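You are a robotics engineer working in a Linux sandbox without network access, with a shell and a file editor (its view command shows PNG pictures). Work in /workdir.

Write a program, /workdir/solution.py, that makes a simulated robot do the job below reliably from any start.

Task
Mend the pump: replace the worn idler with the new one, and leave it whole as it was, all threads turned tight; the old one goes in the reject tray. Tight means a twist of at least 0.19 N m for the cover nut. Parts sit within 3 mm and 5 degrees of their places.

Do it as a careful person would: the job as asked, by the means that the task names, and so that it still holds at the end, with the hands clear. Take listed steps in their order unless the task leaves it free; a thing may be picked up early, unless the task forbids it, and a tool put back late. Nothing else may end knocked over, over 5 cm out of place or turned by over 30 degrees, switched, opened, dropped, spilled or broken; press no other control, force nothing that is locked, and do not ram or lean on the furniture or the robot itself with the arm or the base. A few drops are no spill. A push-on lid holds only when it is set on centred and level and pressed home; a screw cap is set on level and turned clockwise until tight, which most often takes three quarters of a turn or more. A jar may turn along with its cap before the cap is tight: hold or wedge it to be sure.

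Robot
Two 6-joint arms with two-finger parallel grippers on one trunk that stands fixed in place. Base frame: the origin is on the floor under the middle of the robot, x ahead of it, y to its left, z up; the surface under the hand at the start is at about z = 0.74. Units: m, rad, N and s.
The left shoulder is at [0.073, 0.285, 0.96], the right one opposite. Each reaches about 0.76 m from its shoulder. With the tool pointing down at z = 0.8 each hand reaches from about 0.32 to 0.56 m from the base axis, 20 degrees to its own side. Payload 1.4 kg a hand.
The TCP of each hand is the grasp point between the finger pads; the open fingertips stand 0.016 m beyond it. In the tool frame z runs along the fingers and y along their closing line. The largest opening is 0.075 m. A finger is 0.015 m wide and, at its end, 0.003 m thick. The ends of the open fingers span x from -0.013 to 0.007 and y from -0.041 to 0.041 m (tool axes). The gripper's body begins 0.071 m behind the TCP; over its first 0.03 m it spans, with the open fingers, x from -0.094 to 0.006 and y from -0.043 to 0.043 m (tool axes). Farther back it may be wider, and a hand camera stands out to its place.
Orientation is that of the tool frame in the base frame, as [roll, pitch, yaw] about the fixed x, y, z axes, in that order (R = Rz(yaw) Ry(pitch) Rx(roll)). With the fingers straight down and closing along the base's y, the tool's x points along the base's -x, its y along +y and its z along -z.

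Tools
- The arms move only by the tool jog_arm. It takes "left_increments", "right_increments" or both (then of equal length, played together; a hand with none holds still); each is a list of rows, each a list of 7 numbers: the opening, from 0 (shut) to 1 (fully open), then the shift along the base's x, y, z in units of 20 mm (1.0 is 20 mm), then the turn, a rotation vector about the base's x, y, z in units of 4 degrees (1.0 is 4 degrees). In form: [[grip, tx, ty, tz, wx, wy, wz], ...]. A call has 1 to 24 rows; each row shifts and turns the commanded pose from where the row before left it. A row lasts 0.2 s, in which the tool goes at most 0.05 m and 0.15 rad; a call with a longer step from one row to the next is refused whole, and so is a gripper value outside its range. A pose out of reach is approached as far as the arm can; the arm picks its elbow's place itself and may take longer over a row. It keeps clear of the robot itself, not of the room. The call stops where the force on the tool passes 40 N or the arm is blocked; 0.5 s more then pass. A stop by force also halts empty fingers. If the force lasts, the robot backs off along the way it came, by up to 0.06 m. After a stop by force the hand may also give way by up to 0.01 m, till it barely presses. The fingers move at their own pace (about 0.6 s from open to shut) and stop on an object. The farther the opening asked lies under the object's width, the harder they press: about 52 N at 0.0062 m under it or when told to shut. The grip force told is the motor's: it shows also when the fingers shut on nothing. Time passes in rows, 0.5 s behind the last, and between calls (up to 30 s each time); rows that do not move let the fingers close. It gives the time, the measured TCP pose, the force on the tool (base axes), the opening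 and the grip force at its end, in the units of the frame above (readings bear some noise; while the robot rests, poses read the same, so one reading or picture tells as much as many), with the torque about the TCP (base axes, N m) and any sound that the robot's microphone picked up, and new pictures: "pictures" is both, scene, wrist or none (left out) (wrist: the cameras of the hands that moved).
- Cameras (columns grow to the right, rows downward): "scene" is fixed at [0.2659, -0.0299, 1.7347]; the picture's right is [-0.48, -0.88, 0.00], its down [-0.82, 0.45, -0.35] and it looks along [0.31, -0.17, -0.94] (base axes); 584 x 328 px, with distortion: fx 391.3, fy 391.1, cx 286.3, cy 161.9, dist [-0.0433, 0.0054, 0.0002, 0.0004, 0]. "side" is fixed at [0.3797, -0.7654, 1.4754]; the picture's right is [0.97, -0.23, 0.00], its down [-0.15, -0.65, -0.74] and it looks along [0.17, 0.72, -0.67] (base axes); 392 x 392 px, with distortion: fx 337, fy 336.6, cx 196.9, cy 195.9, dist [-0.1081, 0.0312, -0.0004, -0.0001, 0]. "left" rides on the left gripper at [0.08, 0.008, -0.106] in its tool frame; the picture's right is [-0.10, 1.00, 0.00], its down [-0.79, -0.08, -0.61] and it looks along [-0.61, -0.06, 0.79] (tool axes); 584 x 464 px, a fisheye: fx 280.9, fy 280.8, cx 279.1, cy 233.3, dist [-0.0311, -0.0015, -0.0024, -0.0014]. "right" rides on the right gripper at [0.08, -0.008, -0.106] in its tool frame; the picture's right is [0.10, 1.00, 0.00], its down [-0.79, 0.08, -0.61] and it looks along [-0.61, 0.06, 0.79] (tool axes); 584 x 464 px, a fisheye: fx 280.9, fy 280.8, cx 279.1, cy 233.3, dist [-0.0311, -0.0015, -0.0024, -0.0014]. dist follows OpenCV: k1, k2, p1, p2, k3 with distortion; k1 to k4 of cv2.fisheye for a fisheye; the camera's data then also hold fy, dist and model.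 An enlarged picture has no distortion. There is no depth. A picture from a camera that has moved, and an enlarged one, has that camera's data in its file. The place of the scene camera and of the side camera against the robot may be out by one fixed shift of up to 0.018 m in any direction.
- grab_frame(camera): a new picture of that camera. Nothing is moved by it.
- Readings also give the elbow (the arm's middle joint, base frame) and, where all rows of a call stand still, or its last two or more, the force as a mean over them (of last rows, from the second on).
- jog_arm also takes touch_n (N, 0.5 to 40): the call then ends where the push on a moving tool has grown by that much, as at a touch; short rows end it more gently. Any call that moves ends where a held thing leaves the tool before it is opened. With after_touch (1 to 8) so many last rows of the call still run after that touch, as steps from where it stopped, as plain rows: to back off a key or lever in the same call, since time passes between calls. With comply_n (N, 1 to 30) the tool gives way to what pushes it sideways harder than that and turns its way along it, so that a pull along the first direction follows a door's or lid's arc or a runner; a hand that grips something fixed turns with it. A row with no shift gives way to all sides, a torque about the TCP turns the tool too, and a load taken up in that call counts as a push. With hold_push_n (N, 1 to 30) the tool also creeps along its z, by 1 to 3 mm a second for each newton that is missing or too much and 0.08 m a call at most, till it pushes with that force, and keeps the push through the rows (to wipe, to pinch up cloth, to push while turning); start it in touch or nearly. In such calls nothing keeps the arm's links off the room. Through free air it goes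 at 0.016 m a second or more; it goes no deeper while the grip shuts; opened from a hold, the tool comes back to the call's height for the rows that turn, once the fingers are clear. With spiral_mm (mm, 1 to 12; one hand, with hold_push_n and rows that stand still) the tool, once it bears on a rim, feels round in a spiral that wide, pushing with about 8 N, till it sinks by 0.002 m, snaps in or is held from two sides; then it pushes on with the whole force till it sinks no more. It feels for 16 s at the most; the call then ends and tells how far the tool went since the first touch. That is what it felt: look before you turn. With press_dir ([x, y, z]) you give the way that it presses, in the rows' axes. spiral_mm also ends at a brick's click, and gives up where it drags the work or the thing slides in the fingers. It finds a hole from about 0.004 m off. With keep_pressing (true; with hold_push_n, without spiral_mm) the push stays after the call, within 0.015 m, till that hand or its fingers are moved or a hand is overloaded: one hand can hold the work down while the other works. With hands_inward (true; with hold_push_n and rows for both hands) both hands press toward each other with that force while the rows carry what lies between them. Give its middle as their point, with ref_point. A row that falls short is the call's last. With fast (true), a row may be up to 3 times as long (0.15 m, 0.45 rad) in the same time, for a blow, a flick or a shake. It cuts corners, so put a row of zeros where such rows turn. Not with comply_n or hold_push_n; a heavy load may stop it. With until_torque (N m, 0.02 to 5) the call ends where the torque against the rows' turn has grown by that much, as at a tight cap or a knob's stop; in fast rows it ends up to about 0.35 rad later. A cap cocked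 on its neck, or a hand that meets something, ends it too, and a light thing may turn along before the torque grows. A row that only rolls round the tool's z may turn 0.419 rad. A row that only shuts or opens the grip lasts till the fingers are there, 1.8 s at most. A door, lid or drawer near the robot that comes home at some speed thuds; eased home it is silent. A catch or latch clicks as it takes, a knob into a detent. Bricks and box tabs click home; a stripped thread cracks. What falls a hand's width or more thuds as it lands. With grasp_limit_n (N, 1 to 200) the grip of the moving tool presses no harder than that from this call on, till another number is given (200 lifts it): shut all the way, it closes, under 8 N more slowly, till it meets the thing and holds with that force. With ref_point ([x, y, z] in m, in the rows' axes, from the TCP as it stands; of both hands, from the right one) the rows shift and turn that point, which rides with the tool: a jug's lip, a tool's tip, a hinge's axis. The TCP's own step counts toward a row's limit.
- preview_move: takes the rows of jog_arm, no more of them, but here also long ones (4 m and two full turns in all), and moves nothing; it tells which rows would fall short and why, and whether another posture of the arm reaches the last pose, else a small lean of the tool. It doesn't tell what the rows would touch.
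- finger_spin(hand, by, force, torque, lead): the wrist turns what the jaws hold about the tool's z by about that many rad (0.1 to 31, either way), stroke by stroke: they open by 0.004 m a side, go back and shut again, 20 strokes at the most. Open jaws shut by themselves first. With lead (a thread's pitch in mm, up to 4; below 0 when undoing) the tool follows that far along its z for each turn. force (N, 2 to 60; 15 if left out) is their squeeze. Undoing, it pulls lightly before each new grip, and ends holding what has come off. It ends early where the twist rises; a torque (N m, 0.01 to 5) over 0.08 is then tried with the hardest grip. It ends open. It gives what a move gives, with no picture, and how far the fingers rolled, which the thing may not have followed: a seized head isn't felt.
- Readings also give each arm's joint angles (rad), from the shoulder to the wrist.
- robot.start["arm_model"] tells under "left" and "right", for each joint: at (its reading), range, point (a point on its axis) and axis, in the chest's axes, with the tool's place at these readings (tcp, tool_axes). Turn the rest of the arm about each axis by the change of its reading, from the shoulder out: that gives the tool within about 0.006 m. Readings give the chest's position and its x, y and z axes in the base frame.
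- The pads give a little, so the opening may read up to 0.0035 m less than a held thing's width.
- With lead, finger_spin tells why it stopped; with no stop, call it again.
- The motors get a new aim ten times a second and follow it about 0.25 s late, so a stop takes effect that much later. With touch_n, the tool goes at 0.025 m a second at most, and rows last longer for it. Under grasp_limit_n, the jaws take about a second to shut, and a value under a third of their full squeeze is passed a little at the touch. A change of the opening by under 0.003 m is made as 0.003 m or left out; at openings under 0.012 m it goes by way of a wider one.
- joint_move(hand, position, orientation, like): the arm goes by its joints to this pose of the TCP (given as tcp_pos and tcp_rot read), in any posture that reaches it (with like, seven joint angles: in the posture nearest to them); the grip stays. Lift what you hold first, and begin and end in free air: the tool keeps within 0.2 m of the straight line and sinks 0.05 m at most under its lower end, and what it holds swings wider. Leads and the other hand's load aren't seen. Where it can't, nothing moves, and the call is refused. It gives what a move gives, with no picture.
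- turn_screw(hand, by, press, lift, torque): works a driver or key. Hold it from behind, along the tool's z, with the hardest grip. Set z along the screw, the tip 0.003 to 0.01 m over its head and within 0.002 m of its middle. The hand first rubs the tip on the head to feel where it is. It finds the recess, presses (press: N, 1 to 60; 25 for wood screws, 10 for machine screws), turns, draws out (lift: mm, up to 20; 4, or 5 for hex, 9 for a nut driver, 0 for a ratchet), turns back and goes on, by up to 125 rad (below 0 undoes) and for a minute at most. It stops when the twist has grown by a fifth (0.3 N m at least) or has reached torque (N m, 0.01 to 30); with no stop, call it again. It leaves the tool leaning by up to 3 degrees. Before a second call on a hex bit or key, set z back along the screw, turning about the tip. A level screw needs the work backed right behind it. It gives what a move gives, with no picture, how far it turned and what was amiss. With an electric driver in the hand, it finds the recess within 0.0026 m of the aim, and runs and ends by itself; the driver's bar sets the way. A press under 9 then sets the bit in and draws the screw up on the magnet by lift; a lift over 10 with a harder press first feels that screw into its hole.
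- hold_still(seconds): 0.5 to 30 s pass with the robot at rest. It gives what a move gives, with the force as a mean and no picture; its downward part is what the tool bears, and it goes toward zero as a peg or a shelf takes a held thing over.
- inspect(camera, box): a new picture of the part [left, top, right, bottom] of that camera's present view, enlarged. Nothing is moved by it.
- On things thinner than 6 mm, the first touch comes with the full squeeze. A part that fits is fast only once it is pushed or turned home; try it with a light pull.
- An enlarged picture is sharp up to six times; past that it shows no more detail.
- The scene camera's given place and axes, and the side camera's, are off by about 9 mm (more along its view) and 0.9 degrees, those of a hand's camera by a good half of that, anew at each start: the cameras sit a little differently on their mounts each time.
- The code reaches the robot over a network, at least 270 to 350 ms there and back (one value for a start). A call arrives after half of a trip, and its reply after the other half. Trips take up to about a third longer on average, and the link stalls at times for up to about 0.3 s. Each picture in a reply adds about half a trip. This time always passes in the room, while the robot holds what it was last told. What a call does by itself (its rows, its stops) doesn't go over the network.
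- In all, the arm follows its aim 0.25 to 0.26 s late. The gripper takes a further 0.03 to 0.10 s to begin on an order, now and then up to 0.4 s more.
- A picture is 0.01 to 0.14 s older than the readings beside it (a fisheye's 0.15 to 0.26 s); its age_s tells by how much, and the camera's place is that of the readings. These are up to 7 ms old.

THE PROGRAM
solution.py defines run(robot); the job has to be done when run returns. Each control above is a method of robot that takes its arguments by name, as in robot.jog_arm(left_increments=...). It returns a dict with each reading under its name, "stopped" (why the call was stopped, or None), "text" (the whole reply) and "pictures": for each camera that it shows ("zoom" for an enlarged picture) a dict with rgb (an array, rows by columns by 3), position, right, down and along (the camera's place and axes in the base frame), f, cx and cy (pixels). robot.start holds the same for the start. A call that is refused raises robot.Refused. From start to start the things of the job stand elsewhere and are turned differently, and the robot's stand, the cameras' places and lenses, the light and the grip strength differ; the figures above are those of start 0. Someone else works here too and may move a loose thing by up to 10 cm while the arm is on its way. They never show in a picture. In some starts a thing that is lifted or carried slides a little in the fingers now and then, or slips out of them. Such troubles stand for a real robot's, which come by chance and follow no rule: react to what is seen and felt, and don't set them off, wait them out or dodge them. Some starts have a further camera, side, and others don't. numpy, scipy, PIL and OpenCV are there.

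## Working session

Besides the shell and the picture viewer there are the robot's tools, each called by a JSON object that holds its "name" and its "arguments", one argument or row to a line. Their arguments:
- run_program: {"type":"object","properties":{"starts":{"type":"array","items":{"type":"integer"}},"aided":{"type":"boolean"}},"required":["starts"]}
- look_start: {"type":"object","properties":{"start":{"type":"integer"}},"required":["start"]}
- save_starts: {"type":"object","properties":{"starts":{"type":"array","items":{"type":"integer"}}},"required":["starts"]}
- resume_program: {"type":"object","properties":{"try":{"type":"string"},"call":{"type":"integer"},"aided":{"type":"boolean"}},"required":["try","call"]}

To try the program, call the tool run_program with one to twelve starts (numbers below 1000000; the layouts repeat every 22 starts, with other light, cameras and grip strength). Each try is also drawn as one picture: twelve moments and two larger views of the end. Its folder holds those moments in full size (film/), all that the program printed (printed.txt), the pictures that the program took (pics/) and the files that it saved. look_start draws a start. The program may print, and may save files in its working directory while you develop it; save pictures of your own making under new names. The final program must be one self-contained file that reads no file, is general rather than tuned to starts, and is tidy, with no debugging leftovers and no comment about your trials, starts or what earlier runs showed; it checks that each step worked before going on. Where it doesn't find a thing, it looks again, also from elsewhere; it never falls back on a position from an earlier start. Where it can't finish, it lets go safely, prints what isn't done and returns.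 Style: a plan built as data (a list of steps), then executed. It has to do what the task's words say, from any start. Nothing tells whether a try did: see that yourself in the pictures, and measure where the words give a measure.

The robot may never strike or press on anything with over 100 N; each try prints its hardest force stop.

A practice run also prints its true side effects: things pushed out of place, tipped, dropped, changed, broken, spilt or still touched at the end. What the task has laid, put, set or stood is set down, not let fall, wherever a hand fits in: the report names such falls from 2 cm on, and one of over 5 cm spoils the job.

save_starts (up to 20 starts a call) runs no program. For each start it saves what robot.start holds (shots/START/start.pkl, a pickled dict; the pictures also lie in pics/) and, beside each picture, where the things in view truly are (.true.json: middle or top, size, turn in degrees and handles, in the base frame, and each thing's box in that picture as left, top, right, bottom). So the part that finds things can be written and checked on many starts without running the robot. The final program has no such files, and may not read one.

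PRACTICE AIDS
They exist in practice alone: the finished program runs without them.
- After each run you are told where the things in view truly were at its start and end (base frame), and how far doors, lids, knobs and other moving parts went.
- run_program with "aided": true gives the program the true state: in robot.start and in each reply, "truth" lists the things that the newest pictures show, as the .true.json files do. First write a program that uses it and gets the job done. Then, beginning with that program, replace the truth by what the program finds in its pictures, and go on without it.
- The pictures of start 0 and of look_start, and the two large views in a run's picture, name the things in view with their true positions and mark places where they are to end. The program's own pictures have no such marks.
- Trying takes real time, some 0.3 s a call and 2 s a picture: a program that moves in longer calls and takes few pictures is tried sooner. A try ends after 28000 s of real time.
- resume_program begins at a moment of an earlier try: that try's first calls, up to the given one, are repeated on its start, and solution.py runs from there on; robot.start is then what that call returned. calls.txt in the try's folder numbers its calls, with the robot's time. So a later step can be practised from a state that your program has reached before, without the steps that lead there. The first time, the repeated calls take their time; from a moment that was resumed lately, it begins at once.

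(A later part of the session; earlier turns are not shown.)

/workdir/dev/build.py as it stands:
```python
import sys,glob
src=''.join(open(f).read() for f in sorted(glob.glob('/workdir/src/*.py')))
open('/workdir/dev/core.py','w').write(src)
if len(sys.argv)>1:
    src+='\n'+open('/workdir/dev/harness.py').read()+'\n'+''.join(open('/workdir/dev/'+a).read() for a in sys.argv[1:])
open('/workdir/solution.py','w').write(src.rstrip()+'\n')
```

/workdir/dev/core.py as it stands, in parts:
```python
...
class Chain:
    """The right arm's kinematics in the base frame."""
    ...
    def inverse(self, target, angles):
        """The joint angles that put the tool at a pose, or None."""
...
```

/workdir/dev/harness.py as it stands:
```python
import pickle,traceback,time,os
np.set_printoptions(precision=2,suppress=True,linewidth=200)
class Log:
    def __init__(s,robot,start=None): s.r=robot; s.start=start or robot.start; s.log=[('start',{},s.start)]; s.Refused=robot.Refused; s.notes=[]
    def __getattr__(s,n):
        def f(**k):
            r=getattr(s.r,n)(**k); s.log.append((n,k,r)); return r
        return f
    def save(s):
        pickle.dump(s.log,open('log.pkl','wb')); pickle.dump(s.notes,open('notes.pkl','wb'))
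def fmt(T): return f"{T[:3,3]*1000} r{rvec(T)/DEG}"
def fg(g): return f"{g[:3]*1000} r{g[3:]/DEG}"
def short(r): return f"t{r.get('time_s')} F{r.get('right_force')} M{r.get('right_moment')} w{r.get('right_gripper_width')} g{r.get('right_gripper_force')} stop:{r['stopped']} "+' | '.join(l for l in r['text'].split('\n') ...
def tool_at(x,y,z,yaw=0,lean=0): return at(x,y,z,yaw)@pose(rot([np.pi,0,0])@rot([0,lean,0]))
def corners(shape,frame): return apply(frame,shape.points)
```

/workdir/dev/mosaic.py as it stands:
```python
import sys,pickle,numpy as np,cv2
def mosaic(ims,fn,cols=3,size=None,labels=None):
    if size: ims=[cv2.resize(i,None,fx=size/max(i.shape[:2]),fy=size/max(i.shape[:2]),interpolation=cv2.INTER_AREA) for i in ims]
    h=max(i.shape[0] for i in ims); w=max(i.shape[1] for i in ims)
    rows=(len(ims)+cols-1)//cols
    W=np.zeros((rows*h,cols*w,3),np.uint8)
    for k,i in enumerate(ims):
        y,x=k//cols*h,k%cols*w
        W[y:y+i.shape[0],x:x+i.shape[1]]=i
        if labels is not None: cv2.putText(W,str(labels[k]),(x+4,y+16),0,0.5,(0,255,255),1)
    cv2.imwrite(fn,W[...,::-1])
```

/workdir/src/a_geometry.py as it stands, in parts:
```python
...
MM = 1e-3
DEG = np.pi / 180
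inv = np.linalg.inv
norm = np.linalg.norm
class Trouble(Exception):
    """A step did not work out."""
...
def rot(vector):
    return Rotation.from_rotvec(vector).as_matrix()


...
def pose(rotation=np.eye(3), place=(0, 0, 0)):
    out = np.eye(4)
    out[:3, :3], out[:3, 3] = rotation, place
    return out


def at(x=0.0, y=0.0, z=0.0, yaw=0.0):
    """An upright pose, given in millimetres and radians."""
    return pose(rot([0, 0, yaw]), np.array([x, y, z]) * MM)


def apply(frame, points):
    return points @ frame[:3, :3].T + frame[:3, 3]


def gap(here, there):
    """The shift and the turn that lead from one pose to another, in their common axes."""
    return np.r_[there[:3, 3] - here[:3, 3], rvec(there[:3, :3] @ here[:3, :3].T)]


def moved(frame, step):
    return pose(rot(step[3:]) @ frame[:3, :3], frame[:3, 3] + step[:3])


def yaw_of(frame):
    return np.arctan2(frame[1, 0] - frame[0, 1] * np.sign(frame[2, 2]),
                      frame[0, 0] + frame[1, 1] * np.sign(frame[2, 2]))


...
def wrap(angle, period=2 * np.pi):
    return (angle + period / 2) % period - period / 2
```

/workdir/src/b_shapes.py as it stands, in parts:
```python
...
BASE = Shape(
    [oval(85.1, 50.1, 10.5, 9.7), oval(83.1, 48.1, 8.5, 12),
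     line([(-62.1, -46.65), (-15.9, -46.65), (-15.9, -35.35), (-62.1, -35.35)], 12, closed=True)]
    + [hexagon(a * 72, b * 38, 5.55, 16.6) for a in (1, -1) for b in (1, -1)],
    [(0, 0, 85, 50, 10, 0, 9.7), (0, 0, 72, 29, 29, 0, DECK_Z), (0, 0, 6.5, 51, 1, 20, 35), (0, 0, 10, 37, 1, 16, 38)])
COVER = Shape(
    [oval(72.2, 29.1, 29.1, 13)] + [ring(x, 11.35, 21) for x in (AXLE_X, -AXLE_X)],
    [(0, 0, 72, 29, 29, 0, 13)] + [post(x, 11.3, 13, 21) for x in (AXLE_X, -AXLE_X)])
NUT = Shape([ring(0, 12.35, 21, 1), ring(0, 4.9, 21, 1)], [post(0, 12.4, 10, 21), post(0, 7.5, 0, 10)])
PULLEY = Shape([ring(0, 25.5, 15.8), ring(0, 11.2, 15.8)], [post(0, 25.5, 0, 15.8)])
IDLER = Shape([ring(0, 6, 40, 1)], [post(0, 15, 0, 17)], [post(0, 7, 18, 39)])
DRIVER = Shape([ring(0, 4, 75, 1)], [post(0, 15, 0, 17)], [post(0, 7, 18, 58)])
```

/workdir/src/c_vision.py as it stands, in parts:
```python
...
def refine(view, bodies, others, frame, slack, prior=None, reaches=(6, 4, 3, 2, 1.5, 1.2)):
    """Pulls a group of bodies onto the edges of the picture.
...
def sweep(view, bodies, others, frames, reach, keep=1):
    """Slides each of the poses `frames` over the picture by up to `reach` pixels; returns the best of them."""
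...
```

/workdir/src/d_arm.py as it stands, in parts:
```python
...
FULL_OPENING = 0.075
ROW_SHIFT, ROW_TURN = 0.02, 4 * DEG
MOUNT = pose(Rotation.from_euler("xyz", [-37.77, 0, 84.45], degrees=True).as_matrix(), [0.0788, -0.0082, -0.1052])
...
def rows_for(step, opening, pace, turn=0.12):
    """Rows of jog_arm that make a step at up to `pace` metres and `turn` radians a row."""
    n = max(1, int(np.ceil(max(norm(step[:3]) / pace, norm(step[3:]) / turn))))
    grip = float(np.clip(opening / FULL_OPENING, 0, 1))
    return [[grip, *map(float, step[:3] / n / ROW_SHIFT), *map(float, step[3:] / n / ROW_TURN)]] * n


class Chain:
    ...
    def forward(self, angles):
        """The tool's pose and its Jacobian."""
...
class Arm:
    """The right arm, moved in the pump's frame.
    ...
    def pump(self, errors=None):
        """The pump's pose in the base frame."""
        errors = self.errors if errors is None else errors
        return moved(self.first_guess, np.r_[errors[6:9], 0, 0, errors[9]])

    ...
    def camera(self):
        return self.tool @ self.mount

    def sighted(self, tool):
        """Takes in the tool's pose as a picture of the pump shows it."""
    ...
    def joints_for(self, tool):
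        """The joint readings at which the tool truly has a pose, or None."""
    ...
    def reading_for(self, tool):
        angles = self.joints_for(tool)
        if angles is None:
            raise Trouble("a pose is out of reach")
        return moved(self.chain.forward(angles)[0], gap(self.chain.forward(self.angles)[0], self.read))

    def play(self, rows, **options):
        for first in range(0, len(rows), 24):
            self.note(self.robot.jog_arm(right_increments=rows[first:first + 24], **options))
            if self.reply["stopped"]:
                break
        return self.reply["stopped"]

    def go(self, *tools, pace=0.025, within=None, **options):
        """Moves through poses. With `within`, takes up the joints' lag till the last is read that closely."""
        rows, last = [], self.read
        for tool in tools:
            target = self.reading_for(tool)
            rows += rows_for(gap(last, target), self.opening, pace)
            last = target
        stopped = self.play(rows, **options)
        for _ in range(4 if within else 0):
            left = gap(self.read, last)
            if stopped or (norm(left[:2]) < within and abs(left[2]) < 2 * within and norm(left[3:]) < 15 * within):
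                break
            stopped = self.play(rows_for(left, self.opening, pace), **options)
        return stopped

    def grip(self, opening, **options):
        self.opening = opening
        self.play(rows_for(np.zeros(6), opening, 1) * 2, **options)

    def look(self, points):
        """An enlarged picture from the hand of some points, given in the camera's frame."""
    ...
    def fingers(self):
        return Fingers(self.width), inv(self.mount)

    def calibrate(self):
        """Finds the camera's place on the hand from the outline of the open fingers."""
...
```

```bash
cd /workdir; head -70 runs/006_start0/printed.txt | cut -c1-200; cat > dev/show.py <<'E'
import sys
from mosaic import *
run=sys.argv[1];L=pickle.load(open(f'/workdir/runs/{run}/log.pkl','rb'))
ids=[int(a) for a in sys.argv[4:]]
mosaic([list(L[i][2]['pictures'].values())[0]['rgb'] for i in ids],'/workdir/dev/m1.png',int(sys.argv[2]),int(sys.argv[3]),ids)
E
cd dev; python3 -c "
import pickle
print([(n[0],n[1]) for n in pickle.load(open('../runs/006_start0/notes.pkl','rb')) if n[1]])"
```

```text
calib True [  2.17   0.05 -11.91] r[-0.35  0.04  0.24]
4 see  0.94 736 pred err [ 1.99 -0.67  1.9 ] r[-0.78 -0.26 -3.32] left [0. 0. 0.] r[-0.01 -0.   -0.  ]
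6 see  0.94 715 pred err [-0.95 -1.4  -0.78] r[-0.44 -0.02 -0.15] left [-0.52 -0.42 -0.3 ] r[-0.22 -0.03 -0.08]
[-0.    0.16  0.08  0.78  0.03  1.29] [-2.67  3.03 -2.3  36.46]
12 see  0.92 715 pred err [ 1.54 -0.46  0.11] r[0.13 0.   0.15] left [ 0.67 -0.13 -0.14] r[-0.05 -0.03  0.05]
   err [-1.45 -0.98 -0.4 ] r[-0.08 -0.06 -0.84]
16 see  0.93 724 pred err [ 0.64 -0.14  0.33] r[-0.03  0.01  0.12] left [ 1.08 -0.13  0.08] r[-0.07 -0.02  0.13]
   err [-0.61  0.36 -0.66] r[-0.13  0.16  0.2 ]
22 see  0.93 726 pred err [-0.07  0.12 -0.85] r[-0.07 -0.18 -0.07] left [ 1.03 -0.13 -0.48] r[-0.11 -0.14  0.09]
   err [-0.84  1.06  1.03] r[0.1  0.25 0.33]
25 see  0.92 674 pred err [-0.59 -0.04  1.16] r[ 0.08 -0.01 -0.  ] left [ 0.36 -0.12  0.49] r[-0.03 -0.11  0.06]
   err [ 0.8  -1.07 -0.15] r[-0.59 -0.29  0.29]
31 see  0.92 673 pred err [-0.82 -0.36 -1.2 ] r[-0.1   0.1   0.14] left [-0.24 -0.3  -0.38] r[-0.1  -0.04  0.17]
   err [ 0.27 -0.17 -0.12] r[-0.05 -0.09 -0.31]
grip t36.0 F[3.7, 1.7, 0.5] M[0.01, 0.04, 0.0] w0.0509 g52.1 stop:None 
33 see  0.94 614 pred err [ 0.66  0.23 -0.1 ] r[-0.03 -0.04 -0.04] left [ 0.24 -0.17 -0.46] r[-0.12 -0.07  0.14]
lift t38.5 F[0.6, -1.0, -1.6] M[0.01, -0.05, 0.0] w0.0509 g51.7 stop:None 
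lift t39.9 F[0.4, 0.0, -2.0] M[0.0, -0.02, -0.01] w0.0509 g52.2 stop:None 
lift t42.3 F[0.0, 0.4, -1.8] M[0.01, 0.0, -0.01] w0.0509 g51.8 stop:None 
38 see  0.94 607 pred err [ 0.14 -0.15 -0.1 ] r[ 0.04  0.08 -0.02] left [ 0.5  -0.12 -0.49] r[-0.08 -0.02  0.09]
t49.4 F[-0.9, -0.1, 0.1] M[0.05, 0.01, -0.03] w0.0509 g51.9 stop:None 
down t51.4 F[0.0, 0.3, 0.9] M[0.0, 0.0, 0.0] w0.0509 g51.7 stop:stopped in row 6 (right hand): the force on the tool changed by as much as was asked; the commanded pose now lies on the row's line, as 
50 see nopulley 0.94 608 pred err [-0.88  0.38  0.63] r[ 0.38 -0.09  0.17] left [-0.28  0.2   0.18] r[ 0.25 -0.1   0.21]
52 see nopulley 0.88 672 pred err [-1.91 -0.58  0.25] r[-0.23 -0.25  0.3 ] left [-1.76 -0.45  0.47] r[ 0.02 -0.29  0.42]
54 see nopulley 0.89 683 pred err [ 2.88  0.21 -1.15] r[-0.05  0.3  -1.01] left [ 0.93  0.14 -0.36] r[-0.02  0.01 -0.5 ]
56 see nopulley 0.94 698 pred err [1.   0.02 0.36] r[-0.22 -0.06 -0.07] left [1.58 0.06 0.01] r[-0.23 -0.03 -0.52]
66 see  0.91 627 pred err [-2.12  0.48 -0.3 ] r[0.28 0.16 0.45] left [-0.39  0.03 -0.25] r[ 0.05  0.11 -0.06]
   err [2.05 1.02 1.94] r[-0.2  -0.15 -0.71]
70 see  0.9 636 pred err [-1.39  0.7   1.14] r[0.24 0.03 0.23] left [-1.3   0.16  0.66] r[0.26 0.14 0.14]
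   err [ 1.92 -0.35 -1.14] r[-0.03 -0.11 -0.19]
76 see  0.91 656 pred err [-0.52 -0.27 -0.37] r[-0.05  0.08  0.02] left [-1.74 -0.09  0.34] r[0.21 0.21 0.16]
   err [ 0.91 -1.7  -0.93] r[-0.43 -0.18  0.08]
79 see  0.9 573 pred err [ 0.18 -0.1   0.32] r[-0.03  0.07  0.03] left [-1.66 -0.08  0.6 ] r[0.18 0.27 0.18]
   err [-0.81 -0.32  0.28] r[-0.21  0.05  0.14]
83 see  0.91 577 pred err [ 0.64  0.06 -0.4 ] r[-0.02 -0.05 -0.09] left [-1.17  0.08  0.28] r[0.17 0.22 0.11]
   err [-1.9  -0.32  0.45] r[-0.17  0.04  0.28]
86 see  0.91 582 pred err [ 1.99  0.06 -0.45] r[-0.   -0.04 -0.3 ] left [ 0.35  0.47 -0.03] r[ 0.16  0.19 -0.16]
   err [-1.88 -0.28  0.38] r[-0.19  0.07  0.3 ]
spin t161.5 F[-2.3, 0.1, 0.3] M[0.0, -0.03, 0.02] w0.0387 g0.0 stop:None fingers rolled: -12.008 | strokes: 5
[60.69  2.06 80.8 ] r[-108.04  143.31   -0.96] [0.07 0.83 1.3  1.   1.59 0.29]
88 see spin 0.84 614 pred err [-2.64 -0.01  0.07] r[ 0.11 -0.08  0.32] left [-1.7  -0.05  0.03] r[0.28 0.11 0.14]
spin t237.1 F[-1.0, -0.7, -0.3] M[0.01, 0.0, 0.0] w0.0586 g0.1 stop:None fingers rolled: -12.008 | strokes: 6
[58.9   1.18 86.76] r[-49.4  171.93  -3.35] [0.02 0.76 1.39 1.   1.6  0.98]
90 see spin 0.79 612 pred err [1.13 1.17 0.3 ] r[-0.01 -0.18 -0.23] left [-0.47  0.55  0.25] r[ 0.2  -0.05 -0.06]
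spin t292.8 F[-3.0, -0.3, 0.0] M[0.01, 0.0, 0.0] w0.0 g24.0 stop:the grip shut on nothing fingers rolled: -9.076 | strokes: 4 | stopped: the grip shut on nothing
[60.5   8.96 91.76] r[ -7.81 178.16  -2.68] [0.01 0.7  1.47 0.98 1.6  1.43]
92 see spin 0.81 552 pred err [-2.17  0.05  0.88] r[-0.01 -0.07  0.25] left [-2.28  0.31  0.94] r[ 0.14 -0.09  0.17]
lift t296.1 F[0.6, -0.7, -1.6] M[0.0, -0.01, 0.04] w0.0 g24.1 stop:None 
t308.2 F[-1.0, -0.9, 0.5] M[0.02, -0.01, 0.07] w0.0 g24.4 stop:None 
down t310.4 F[-0.4, 0.4, 2.8] M[0.0, 0.04, 0.09] w0.0 g25.2 stop:None  [ 0.25 -2.25 -3.64] r[-0.74 -0.6  -0.32]
113 see  0.92 578 pred err [ 3.13  1.   -0.84] r[ 0.02  0.22 -0.25] left [ 0.64  0.39 -0.2 ] r[ 0.16  0.11 -0.04]
   err [-2.49 -2.15 -0.08] r[-0.45 -0.11  0.09]
119 see  0.91 572 pred err [ 0.87 -0.12 -0.62] r[-0.07 -0.15  0.06] left [ 1.38  0.3  -0.73] r[ 0.11 -0.02  0.01]
   err [-0.91 -0.15  1.52] r[-0.02  0.07 -0.2 ]
124 see  0.9 568 pred err [ 0.2   0.14 -0.17] r[-0.05  0.   -0.01] left [ 1.54  0.35 -0.88] r[ 0.06 -0.02 -0.  ]
   err [-0.35  0.43  0.02] r[0.12 0.12 0.25]
130 see  0.88 531 pred err [-0.25 -0.72 -0.75] r[ 0.    0.09 -0.12] left [ 0.95 -0.24 -1.24] r[ 0.07  0.02 -0.03]
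   err [0.75 0.6  0.42] r[-0.12 -0.08 -0.15]
136 see  0.89 537 pred err [-0.75  0.05  0.99] r[-0.1   0.04  0.19] left [ 0.75  0.18 -0.59] r[-0.02  0.09  0.06]
   err [-0.54  2.56  1.93] r[ 0.8   0.23 -0.69]
138 see  0.88 533 pred err [-0.65 -0.3  -0.17] r[-0.04 -0.04  0.17] left [ 0.23  0.13 -0.67] r[-0.06  0.05  0.2 ]
   err [ 0.82 -0.29  0.76] r[-0.03 -0.03 -0.44]
spin t419.9 F[1.2, 0.6, 0.3] M[0.02, -0.01, 0.04] w0.039 g0.1 stop:None fingers rolled: -7.435 | strokes: 7
[-56.21  -1.37  75.  ] r[-167.3   -61.96   -0.44] [ 0.48  0.7   1.55  0.84  1.58 -1.85]
140 see spin 0.86 465 pred err [-0.25  2.09 -0.02] r[-0.55 -0.43  0.  ] left [ 0.06  1.09 -0.38] r[-0.53 -0.35  0.26]
spin t492.4 F[0.2, 0.2, -0.6] M[0.03, -0.01, 0.05] w0.039 g0.0 stop:None fingers rolled: -8.221 | strokes: 6
[-55.94   0.84  78.06] r[-169.79  -54.43   -0.15] [ 0.48  0.69  1.55  0.84  1.57 -1.77]
142 see spin 0.77 424 pred err [-0.31 -0.23  0.3 ] r[-0.1   0.07  0.05] left [-0.02  0.63 -0.08] r[-0.55 -0.24  0.23]
spin t562.0 F[-1.1, -0.9, -0.1] M[0.01, -0.03, 0.01] w0.039 g0.0 stop:None fingers rolled: -7.069 | strokes: 6
[-55.76   1.7   79.65] r[-170.08  -51.75    1.56] [ 0.47  0.69  1.55  0.83  1.56 -1.75]
[(34, 'handpulley'), (39, 'handpulley'), (47, 'parkpulley'), (50, 'nopulley'), (52, 'nopulley'), (54, 'nopulley'), (56, 'nopulley'), (57, 'nopulleyz'), (58, 'nopulleyz'), (59, 'nopulleyz'), (88, 'spin'), (90, 'spin'), (92, 'spin'), (93, 'handnut'), (95, 'handnut'), (105, 'parknut'), (140, 'spin'), (142, 'spin'), (144, 'spin'), (146, 'spin'), (147, 'handnut'), (149, 'handnut'), (158, 'parknut'), (161, 'nonuts'), (163, 'nonuts'), (165, 'nonuts'), (167, 'nonuts'), (168, 'nonutsz'), (169, 'nonutsz'), (170, 'nonutsz')]
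```

```bash
cd /workdir/dev; grep -m1 "^down" ../runs/006_start0/printed.txt; python3 show.py 006_start0 4 440 34 47 50 52 57 59 86 88 90 92 105 146 158 161 169 170
```

```text
down t51.4 F[0.0, 0.3, 0.9] M[0.0, 0.0, 0.0] w0.0509 g51.7 stop:stopped in row 6 (right hand): the force on the tool changed by as much as was asked; the commanded pose now lies on the row's line, as far along as the tool got stopped in row 6 (right hand): the force on the tool changed by as much as was asked; the commanded pose now lies on the row's line, as far along as the tool got [ 0.16 -1.43  2.55] r[-0.12 -0.21 -0.14]
```

View /workdir/dev/m1.png

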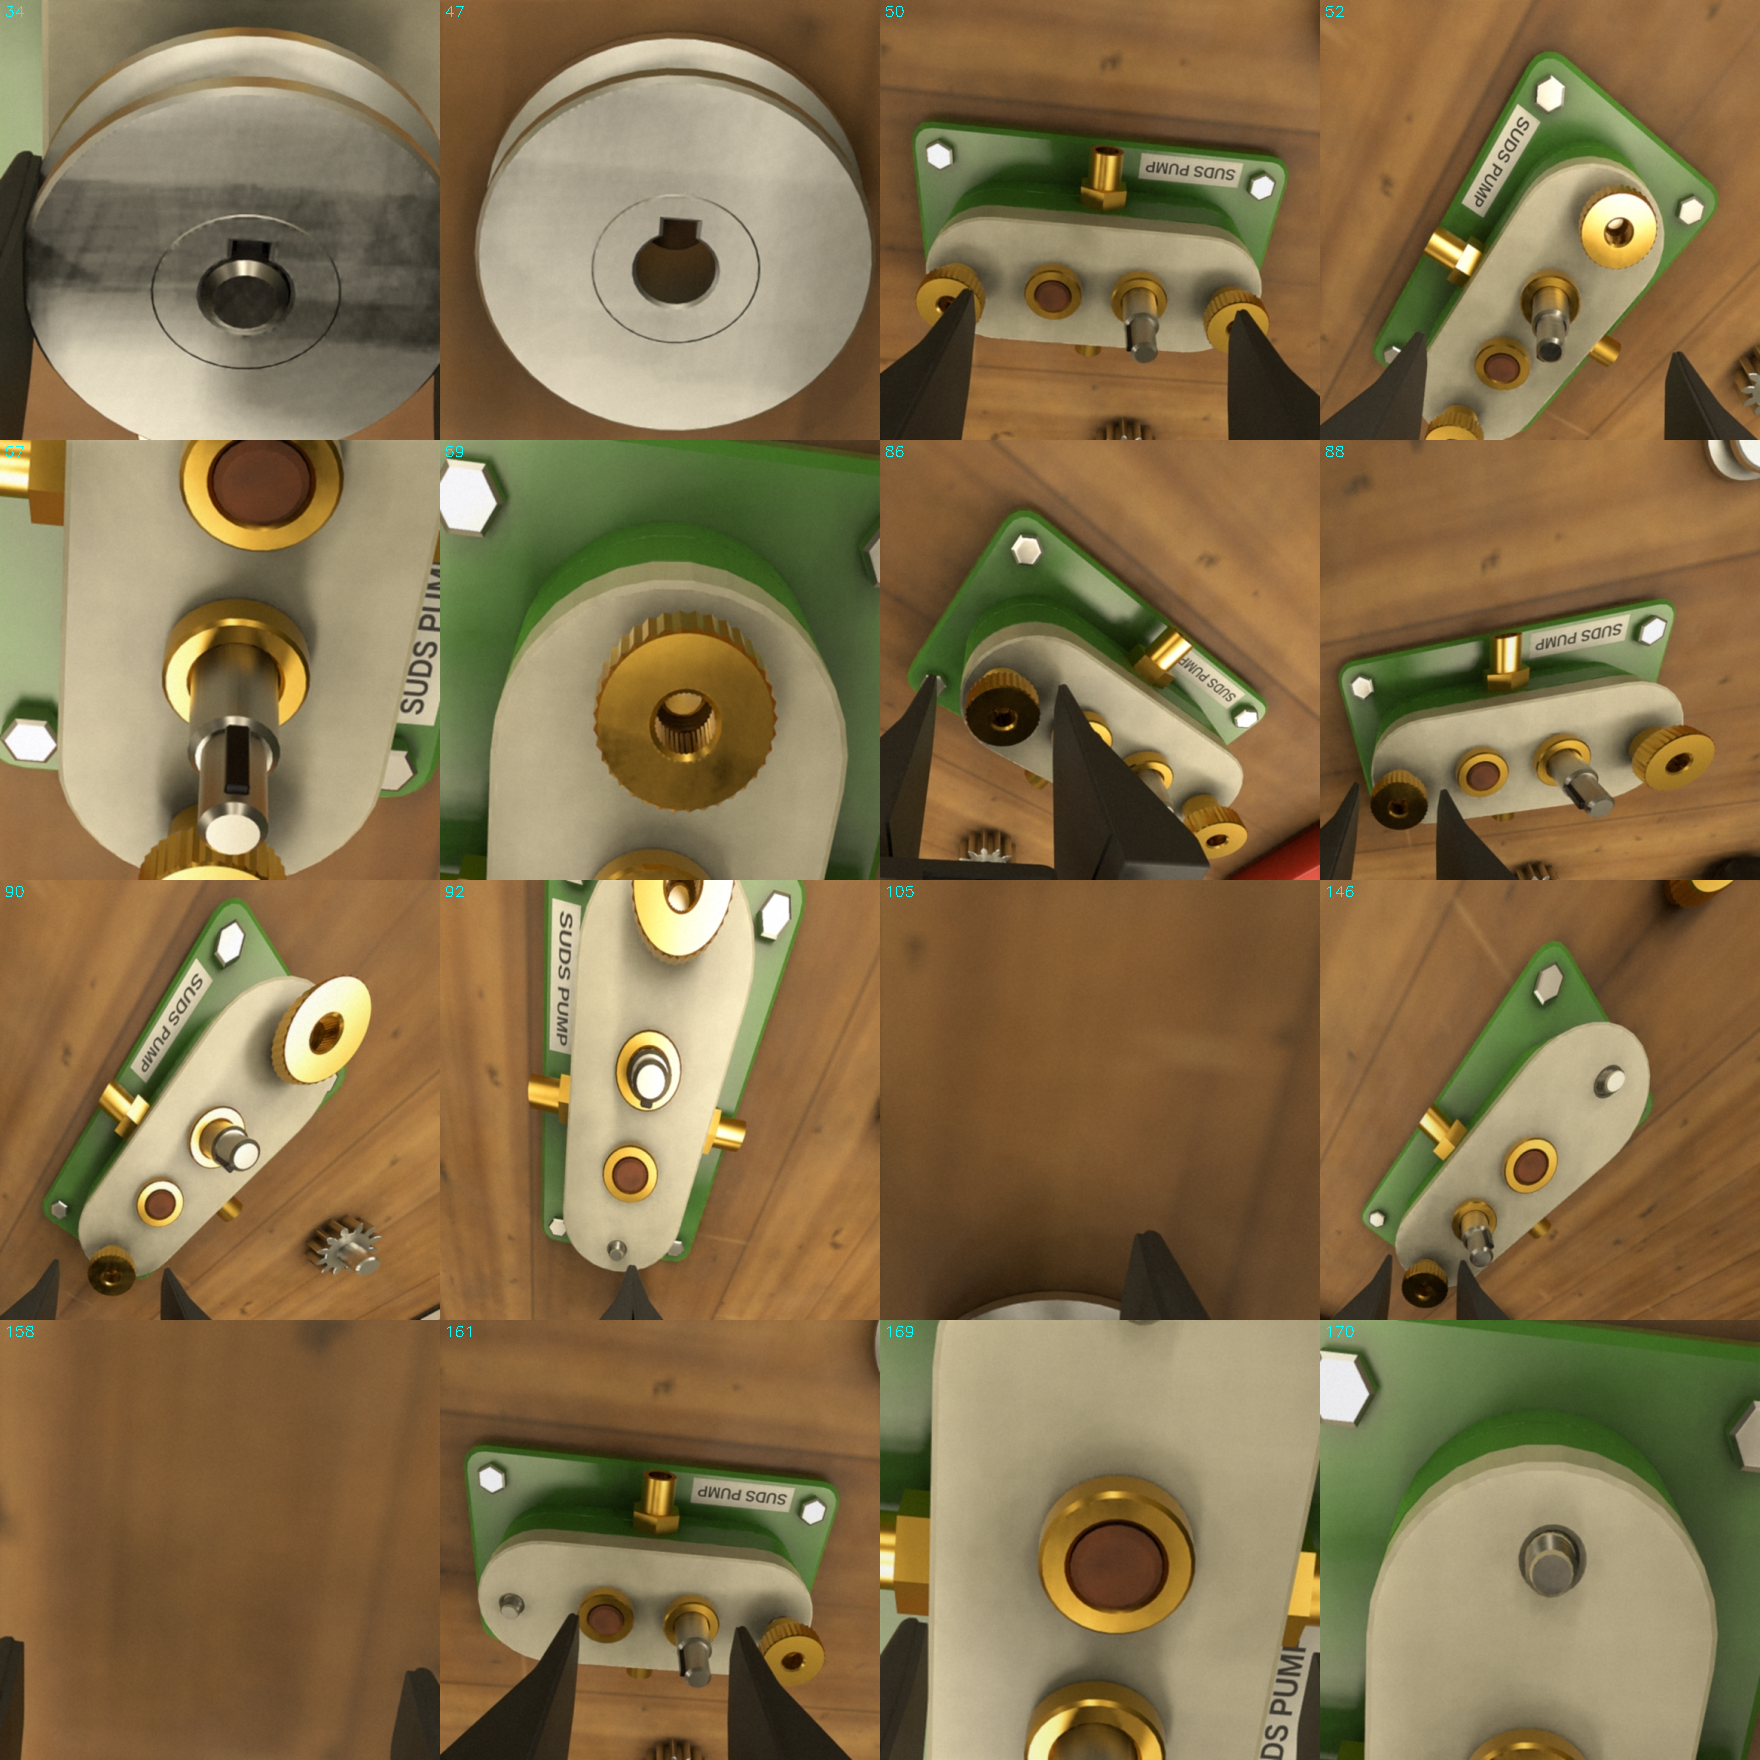

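```bash
cd /workdir
cat > dev/e2.py <<'E'
def run(robot):
    robot=Log(robot)
    try: main(robot)
    except Exception: traceback.print_exc(file=__import__('sys').stdout)
    robot.save()
def main(robot):
    T={t['name']:t for t in robot.start['truth']}
    c=np.array(T['pump cover']['centre'])
    arm=Arm(robot);arm.first_guess=pose(rot([0,0,-np.pi/2]),[c[0],c[1],.74])
    robot.jog_arm(left_increments=[[1,0,1.5,0,0,0,0]]*9)
    print('calib',arm.calibrate(),fg(gap(MOUNT,arm.mount)))
    on={'base':(BASE,at()),'cover':(COVER,at(0,0,42)),'n1':(NUT,at(58,0,56)),'n2':(NUT,at(-58,0,56)),'pulley':(PULLEY,at(-18,0,82))}
    def see(first=False,tag='',learn=True):
        C=inv(arm.camera);v=arm.look(apply(C,np.vstack([BASE.points,[[-.018,0,.1]]])));C=inv(arm.camera);pred=arm.tool
        B=list(on.values());O=[arm.fingers()]
        if first: C=sweep(v,B,[],[pose(rot([0,0,a*DEG]))@C for a in(-6,-3,0,3,6)],130)[0]
        m=refine(v,B,O,C,[.02]*3+[.1]*3);tool=inv(m.frame)@inv(arm.mount)
        if learn: arm.sighted(tool)
        robot.notes.append(dict(i=len(robot.log)-1,tag=tag,tool=tool,read=arm.read,q=arm.angles,sup=m.support,pump=arm.pump()))
    arm.go(tool_at(0,-70,170,-90*DEG,-10*DEG));see(True)
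    arm.go(tool_at(30,0,140,0,-10*DEG));see(True);print(arm.errors[:6]/DEG,arm.errors[6:]*1000)
    arm.go(tool_at(10,-10,125,-30*DEG,-10*DEG));see(True);print(fmt(arm.tool),arm.angles)
    q0=arm.angles.copy();cmd=arm.chain.forward(q0)[0]
    for j,st in enumerate([.004,.008,.008,.015,.015,.015]):
        for k in(2,1,0,-1,-2,-1,0,1,0):
            q=q0.copy();q[j]+=k*st;t=arm.chain.forward(q)[0]
            arm.play(rows_for(gap(cmd,t),.075,.02)+rows_for(np.zeros(6),.075,1));cmd=t
            see(tag=(j,k*st),learn=False)
E
python3 dev/build.py e2.py
```

```text
(no output)
```

{"name": "run_program", "arguments": {
  "starts": [3,7,9],
  "aided": true
}}

```text
start 3: the program ran to its end; ended at 111 s after 116 calls; force stops 0; side effects: none; picture: runs/007_start3/film.png
truly, at the start (base frame, m): idler middle [0.439, -0.271, 0.76], turned 76.0 degrees; pump cover middle [0.52, -0.25, 0.792], turned -90.0 degrees; pump pulley middle [0.52, -0.232, 0.83], turned -90.0 degrees; cover nut middle [0.52, -0.192, 0.806], turned -90.0 degrees; cover nut middle [0.52, -0.308, 0.806], turned -90.0 degrees; worn idler middle [0.521, -0.269, 0.784], turned 75.0 degrees; pump scrap top [0.545, 0.02, 0.744], turned -87.0 degrees; reject tray middle [0.545, 0.02, 0.754], turned -87.0 degrees
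truly, at the end (base frame, m): driving gear middle [0.52, -0.232, 0.801], turned -90.0 degrees; idler middle [0.439, -0.271, 0.76], turned 76.0 degrees; pump cover middle [0.52, -0.25, 0.792], turned -90.0 degrees; pump pulley middle [0.52, -0.232, 0.83], turned -90.0 degrees; cover nut middle [0.52, -0.192, 0.806], turned -90.0 degrees; cover nut middle [0.52, -0.308, 0.806], turned -90.0 degrees; worn idler middle [0.521, -0.269, 0.784], turned 75.0 degrees; pump scrap top [0.545, 0.02, 0.744], turned -87.0 degrees; safety goggles middle [0.675, -0.51, 0.777], turned -102.0 degrees; reject tray middle [0.545, 0.02, 0.754], turned -87.0 degrees; rubber mallet middle [0.705, 0.08, 0.769], turned -86.0 degrees; leaflet middle [0.89, -0.319, 0.873], turned -89.0 degrees
calib True [ 2.62  1.05 -6.98] r[ 0.15  0.14 -0.08]
[-0.01 -0.17  0.2  -1.78 -1.69 -0.01] [ 8.07  6.6  -2.07 36.83]
[  9.47 -14.5  120.68] r[-173.57   41.43   16.11] [ 0.13  0.82  1.13  1.15  1.43 -1.01]

start 7: the program ran to its end; ended at 109 s after 116 calls; force stops 0; side effects: none; picture: runs/007_start7/film.png
truly, at the start (base frame, m): idler middle [0.571, -0.153, 0.76], turned 26.0 degrees; pump cover middle [0.47, -0.1, 0.792], turned -90.0 degrees; pump pulley middle [0.47, -0.082, 0.83], turned -90.0 degrees; cover nut middle [0.47, -0.042, 0.806], turned -90.0 degrees; cover nut middle [0.47, -0.158, 0.806], turned -90.0 degrees; worn idler middle [0.471, -0.119, 0.784], turned 75.0 degrees; pump scrap top [0.495, 0.17, 0.744], turned -87.0 degrees; reject tray middle [0.495, 0.17, 0.754], turned -87.0 degrees; safety goggles middle [0.625, -0.36, 0.777], turned -102.0 degrees
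truly, at the end (base frame, m): driving gear middle [0.47, -0.082, 0.801], turned -90.0 degrees; idler middle [0.571, -0.153, 0.76], turned 26.0 degrees; pump cover middle [0.47, -0.1, 0.792], turned -90.0 degrees; pump pulley middle [0.47, -0.082, 0.83], turned -90.0 degrees; cover nut middle [0.47, -0.042, 0.806], turned -90.0 degrees; cover nut middle [0.47, -0.158, 0.806], turned -90.0 degrees; worn idler middle [0.471, -0.119, 0.784], turned 75.0 degrees; pump scrap top [0.495, 0.17, 0.744], turned -87.0 degrees; safety goggles middle [0.625, -0.36, 0.777], turned -102.0 degrees; reject tray middle [0.495, 0.17, 0.754], turned -87.0 degrees; rubber mallet middle [0.655, 0.23, 0.769], turned -86.0 degrees; leaflet middle [0.847, -0.086, 0.873], turned -90.0 degrees
calib True [ 2.29 -1.56 -5.13] r[0.01 0.02 0.02]
[ 0.01 -0.35  0.02 -2.2   0.87 -1.35] [12.56 -1.88  0.32  4.37]
[ 13.14 -13.22 122.83] r[-172.62   42.77   15.97] [ 0.44  0.78  1.21  1.08  1.43 -0.62]

start 9: the program ran to its end; ended at 115 s after 116 calls; force stops 0; side effects: none; picture: runs/007_start9/film.png
truly, at the start (base frame, m): idler middle [0.448, -0.247, 0.76], turned 20.0 degrees; pump cover middle [0.52, -0.15, 0.792], turned -90.0 degrees; pump pulley middle [0.52, -0.132, 0.83], turned -90.0 degrees; cover nut middle [0.52, -0.092, 0.806], turned -90.0 degrees; cover nut middle [0.52, -0.208, 0.806], turned -90.0 degrees; worn idler middle [0.521, -0.169, 0.784], turned 75.0 degrees; pump scrap top [0.545, 0.12, 0.744], turned -87.0 degrees; reject tray middle [0.545, 0.12, 0.754], turned -87.0 degrees; safety goggles middle [0.675, -0.41, 0.777], turned -102.0 degrees
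truly, at the end (base frame, m): driving gear middle [0.52, -0.132, 0.801], turned -90.0 degrees; idler middle [0.448, -0.247, 0.76], turned 20.0 degrees; pump cover middle [0.52, -0.15, 0.792], turned -90.0 degrees; pump pulley middle [0.52, -0.132, 0.83], turned -90.0 degrees; cover nut middle [0.52, -0.092, 0.806], turned -90.0 degrees; cover nut middle [0.52, -0.208, 0.806], turned -90.0 degrees; worn idler middle [0.521, -0.169, 0.784], turned 75.0 degrees; pump scrap top [0.545, 0.12, 0.744], turned -87.0 degrees; safety goggles middle [0.675, -0.41, 0.777], turned -102.0 degrees; reject tray middle [0.545, 0.12, 0.754], turned -87.0 degrees; rubber mallet middle [0.705, 0.18, 0.769], turned -86.0 degrees; leaflet middle [0.884, -0.205, 0.873], turned -90.0 degrees
calib True [  3.19   4.16 -10.05] r[-0.02 -0.02 -0.04]
[-0.   -0.08  0.12 -0.12  0.19  1.37] [ 1.19  1.84 -1.11 -9.83]
[ 10.41 -15.15 119.83] r[-172.82   43.18   15.47] [ 0.33  0.87  1.04  1.12  1.44 -0.77]
```

```bash
cd /workdir/dev; cat > t5.py <<'E'
from core import *
import pickle,glob,sys
np.set_printoptions(precision=2,suppress=True,linewidth=200)
for d in sorted(glob.glob('../runs/00[789]*')):
    L=pickle.load(open(d+'/log.pkl','rb'));N=pickle.load(open(d+'/notes.pkl','rb'));ch=Chain(L[0][2]);print(d)
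    rows={}
    for n in N[3:]:
        j,c=n['tag']
        qr=ch.inverse(n['read'],n['q']);qt=ch.inverse(n['pump']@n['tool'],n['q'])
        rows.setdefault(j,[]).append((c,qr[j],qt[j]))
    for j,r in rows.items():
        r=np.array(r)*1000
        a=r[:,1]-r[:,0];print(j,'lag',(a-a.mean()).round(1),'play',(r[:,2]-r[:,1]-(r[:,2]-r[:,1]).mean()).round(1),round((r[:,2]-r[:,1]).mean()))
E
python3 t5.py
```

```text
../runs/007_start3
0 lag [ 2.   2.1  1.2 -0.3  0.2 -1.9 -1.7 -2.   0.3] play [-2.9  1.   3.2  2.6  2.4  0.5 -3.1 -2.8 -1. ] 1
1 lag [-4.1 -2.9  5.9  5.9  8.7 -1.3 -5.9 -6.1 -0.2] play [-2.1  0.8  0.6  1.4  0.5  1.5 -0.7 -2.4  0.4] 1
2 lag [  5.6 -11.3  -3.3   0.9   1.5   3.2  -0.8  -9.3  13.5] play [-1.3  0.6  0.7 -1.6  0.7  0.4 -0.3  2.5 -1.7] 3
3 lag [-9.2  5.3  0.9  2.2  7.7 -1.6 -2.6 -9.   6.3] play [-1.3 -0.   0.8  0.3  2.   0.7  0.6 -1.7 -1.3] -32
4 lag [-8.3  3.9  6.1 10.1  6.6 -4.4 -7.5 -9.5  3. ] play [-2.   0.5  3.5  1.6  1.6 -1.5 -1.6 -3.1  1. ] -26
5 lag [-16.   -1.5  12.9  12.8  11.9  -1.8 -10.2 -10.4   2.3] play [-1.  -0.6  0.2  1.1  1.3  0.  -0.6 -1.4  0.9] -4
../runs/007_start7
0 lag [-1.3  0.2  1.3  1.6  1.7  0.1 -1.6 -1.3 -0.6] play [-2.8 -0.3  2.7  2.9  2.2 -0.3 -2.6 -2.6  0.8] 1
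1 lag [-9.  -0.6  5.2  3.7  4.  -1.8 -6.6 -0.3  5.5] play [-1.9 -1.   1.1  1.6  1.6 -0.6 -0.8 -1.2  1. ] -4
2 lag [-3.3 -5.1  2.  -4.3  1.8 -0.3  3.  12.1 -5.9] play [ 0.4  4.6 -0.5 -1.3 -0.9 -0.5 -1.7 -1.5  1.5] 2
3 lag [-15.2   2.8   6.9   2.7  12.6  -2.3 -11.3  -6.2  10. ] play [-1.2 -0.5 -0.4  2.7  0.5 -0.6 -0.2  0.5 -0.7] -42
4 lag [ -7.8   3.9   7.2  11.2   4.8  -6.8 -11.3  -6.3   5. ] play [-3.6  1.3  1.5  1.7  2.  -1.4 -1.3 -1.8  1.6] 16
5 lag [ -9.9   4.1  11.   10.    9.9  -4.5 -13.2 -10.5   3.1] play [-1.4  0.3  1.2  1.3  1.3 -0.1 -1.2 -1.8  0.3] -30
../runs/007_start9
0 lag [-1.7 -1.1 -1.2  1.2  0.8  1.4 -0.2  0.2  0.6] play [-2.4  0.9  3.2  2.4  2.8 -1.6 -3.1 -3.   0.7] 0
1 lag [-12.5  -1.6   4.5   7.    6.2   1.3  -6.5  -3.1   4.8] play [-0.3 -1.3  0.6  1.3  1.7 -1.2 -1.5 -1.   1.8] 6
2 lag [  7.7  -9.9   1.9 -20.    0.5   7.5   9.9   1.8   0.7] play [ 0.1 -0.7  0.9 -1.5 -0.7  3.5  0.1 -2.2  0.5] -1
3 lag [ -9.6   7.9   9.6   1.3  10.5  -5.7  -9.2 -10.1   5.2] play [ 0.4 -0.1  0.   1.6  0.5  0.1 -2.1 -2.1  1.7] -6
4 lag [-9.7  1.9  9.9  8.   7.3 -5.1 -7.5 -9.3  4.4] play [-2.4  1.1  1.4  1.6  3.1 -0.6 -1.7 -1.8 -0.8] 4
5 lag [ -8.1   5.9   6.5   7.2   7.8  -5.5 -10.2  -8.4   4.8] play [-1.1  0.4  0.9  1.   1.2 -1.3 -0.9 -0.8  0.5] 31
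```

```bash
cd /workdir
python3 - <<'E'
s=open('/workdir/src/d_arm.py').read()
a=s.index('    def go(self');b=s.index('    def grip(self')
s=s[:a]+'''    def rows(self, tools, pace):
        rows, last = [], self.read
        for tool in tools:
            target = self.reading_for(tool)
            rows += rows_for(gap(last, target), self.opening, pace)
            last = target
        return rows

    def go(self, *tools, pace=0.025, **options):
        return self.play(self.rows(tools, pace), **options)

    def settle(self, tool, rise=8 * MM):
        """Comes down on a pose, always from the same side, so that the joints' lag and play are always the same."""
        target, above = self.reading_for(tool), self.joints_for(moved(tool, np.r_[0, 0, rise, 0, 0, 0]))
        if above is None:
            raise Trouble("a pose is out of reach")
        offset = gap(self.chain.forward(self.angles)[0], self.read)
        path = [self.read] + [moved(self.chain.forward(above + side * WIND_UP)[0], offset) for side in (1, 0)] + [target]
        rows = [row for a, b, pace in zip(path, path[1:], (0.015, 0.004, 0.003))
                for row in rows_for(gap(a, b), self.opening, pace)]
        return self.play(rows + rows_for(np.zeros(6), self.opening, 1))

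'''+s[b:]
s=s.replace("ROW_SHIFT, ROW_TURN =","WIND_UP = np.array([0.011, 0, 0, 0, -0.025, 0.025])\nROW_SHIFT, ROW_TURN =")
open('/workdir/src/d_arm.py','w').write(s)
E
cat > dev/x0.py <<'E'
def run(robot):
    st=robot.start
    if 'arm_model' not in st:
        o=pickle.load(open(f'/workdir/shots/{START}/start.pkl','rb'));st={**o,**st,'pictures':o['pictures']}
    robot=Log(robot,st)
    try: main(robot)
    except Exception: traceback.print_exc(file=__import__('sys').stdout)
    robot.save()
def grasp(x,y,z,yaw=0,lean=10): return tool_at(x,y,z,yaw*DEG,-lean*DEG)
class X:
    def __init__(s,robot,c,on):
        s.robot=robot;s.arm=arm=Arm(robot);arm.first_guess=pose(rot([0,0,-np.pi/2]),[c[0],c[1],.74]);s.on=on;s.held=None
        arm.grip(.075);print('calib',arm.calibrate(),fg(gap(MOUNT,arm.mount)))
        arm.go(grasp(0,-70,170,-90));s.see(True)
        arm.go(grasp(30,0,140,0));s.see(True);print(arm.errors[:6]/DEG,arm.errors[6:]*1000)
    def note(s,tag,C): s.robot.notes.append((len(s.robot.log)-1,tag,dict((k,v[1]) for k,v in s.on.items()),C,s.arm.mount,s.arm.width,s.held and s.held[1]))
    def see(s,first=False,tag='',skip=()):
        arm=s.arm;C=inv(arm.camera);s.v=v=arm.look(apply(C,np.vstack([BASE.points,[[-.018,0,.1]]])));C=inv(arm.camera);pred=arm.tool
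        sk=('driver','idler')+skip
        B=[b for k,b in s.on.items() if k not in sk];O=[arm.fingers()]+[(b[0],C@b[1]) for k,b in s.on.items() if k in sk]+([(s.held[0],inv(arm.mount)@s.held[1])] if s.held else [])
        if first: C=sweep(v,B,[],[pose(rot([0,0,a*DEG]))@C for a in(-6,-3,0,3,6)],130)[0]
        m=refine(v,B,O,C,[.02]*3+[.1]*3);arm.sighted(inv(m.frame)@inv(arm.mount));s.note(tag,m.frame)
        s.info=f'{len(s.robot.log)-1} sup {m.support:.2f} pred {fg(gap(pred,arm.tool))}'
    def servo(s,t,skip=()):
        for i in range(4):
            s.arm.settle(t);s.see(skip=skip)
            g=gap(s.arm.tool,t);print('   err',fg(g),s.info)
            if norm(g[:2])<.6*MM and abs(g[2])<1*MM: break
    def zoom(s,tag,place,r):
        s.v=s.arm.look(apply(inv(s.arm.camera)@place,np.array([[-r,-r,0],[r,r,0],[r,-r,.02],[-r,r,.02]])));s.note(tag,inv(s.arm.camera))
    def survey(s,tag,zs=(-18,18,58),z=45):
        for x,y,h,yaw in[(0,-30,140,-90),(-20,0,130,-150),(20,-10,130,-40),(30,0,125,0)]:
            s.arm.go(grasp(x,y,h,yaw,0));s.see(tag=tag)
            for x in zs: s.zoom(tag+'z',at(x,0,z),.025)
    def park(s,name,x,y,opening,yaw=0):
        arm=s.arm;t=at(x,y,0,yaw)@inv(s.held[1]);up=t.copy();up[2,3]=arm.tool[2,3]
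        arm.go(up);arm.go(at(0,0,10)@t)
        arm.go(at(0,0,-10)@t,pace=.002,touch_n=4);print('down',short(arm.reply)[:100],fg(gap(t,arm.tool)))
        arm.grip(opening);arm.go(at(0,0,40)@t);s.held=None
        s.zoom('park'+name,at(x,y,0),.07 if name=='cover' else .025);arm.go(up)
E
cat > dev/e3.py <<'E'
START=0
def main(robot):
    s=X(robot,[.47,-.2],{'base':(BASE,at()),'driver':(DRIVER,at(-18,0,24)),'cover':(COVER,at(0,0,42)),'n1':(NUT,at(58,0,56)),'n2':(NUT,at(-58,0,56))});arm=s.arm
    for name,x,px,pull in(('n1',58,-50,0),('n2',-58,0,4)):
        arm.opening=.04;y0,y1=-105,25;h=56
        arm.go(grasp(x,0,125,y0));s.servo(grasp(x,0,100,y0));s.servo(grasp(x,0,80,y0))
        for k in range(17):
            arm.grip(0,grasp_limit_n=35);a=short(arm.reply)
            t=arm.tool;turn=[at(x,0,1.25*d/360+pull*min(1,d/30),d*DEG)@at(-x,0,0)@t for d in np.linspace(0,y1-y0,21)[1:]]
            arm.go(*turn);b=short(arm.reply)
            s.see(skip=(name,),tag='stroke')
            m=refine(s.v,[(NUT,np.eye(4))],[arm.fingers()],inv(arm.camera)@s.on[name][1],[.001,.001,.01,.05,.05,1e-4],reaches=(10,6,4,3,2,1.5,1.2))
            P=arm.camera@m.frame;h=P[2,3]*1000;s.on[name]=(NUT,at(x,0,h))
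            print(k,a,'\n   ',b,'\n    nut',fmt(P),round(m.support,2),'in hand',(inv(arm.tool)@P)[:3,3]*1000,'turned',round(wrap(yaw_of(arm.tool)-yaw_of(t))/DEG),s.info)
            if h>66 or k==16: break
            arm.grip(.04)
            arm.go(*[grasp(x,0,h+24,d) for d in np.linspace(y1,y0,20)])
        s.held=(NUT,inv(arm.tool)@P);del s.on[name]
        arm.go(at(0,0,12)@arm.tool,pace=.002,touch_n=10);print('lift',short(arm.reply));s.zoom('handnut',arm.tool@s.held[1],.02)
        if arm.reply['stopped']: return
        arm.go(at(0,0,40)@arm.tool)
        s.park(name,px,-110,.04,yaw_of(arm.tool@s.held[1])-60*DEG)
    s.survey('nonuts',(-58,58),55)
    s.servo(grasp(0,0,110,0,0));arm.grip(.075);s.servo(grasp(0,0,85,0,0));s.servo(grasp(0,0,60,0,0))
    arm.grip(0,grasp_limit_n=200);print(short(arm.reply));s.see();s.held=(COVER,inv(arm.tool)@s.on.pop('cover')[1])
    for k in range(7):
        arm.go(at(0,0,10)@arm.tool,pace=.003,touch_n=25);print('lift',short(arm.reply),fmt(arm.tool))
    s.see(tag='handcover');print(s.info)
    s.park('cover',130,0,.075,-90*DEG)
    s.on['idler']=(IDLER,at(18,0,24))
    s.survey('open',(-40,0,40),40)
E
python3 dev/build.py x0.py e3.py
```

```text
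(no output)
```

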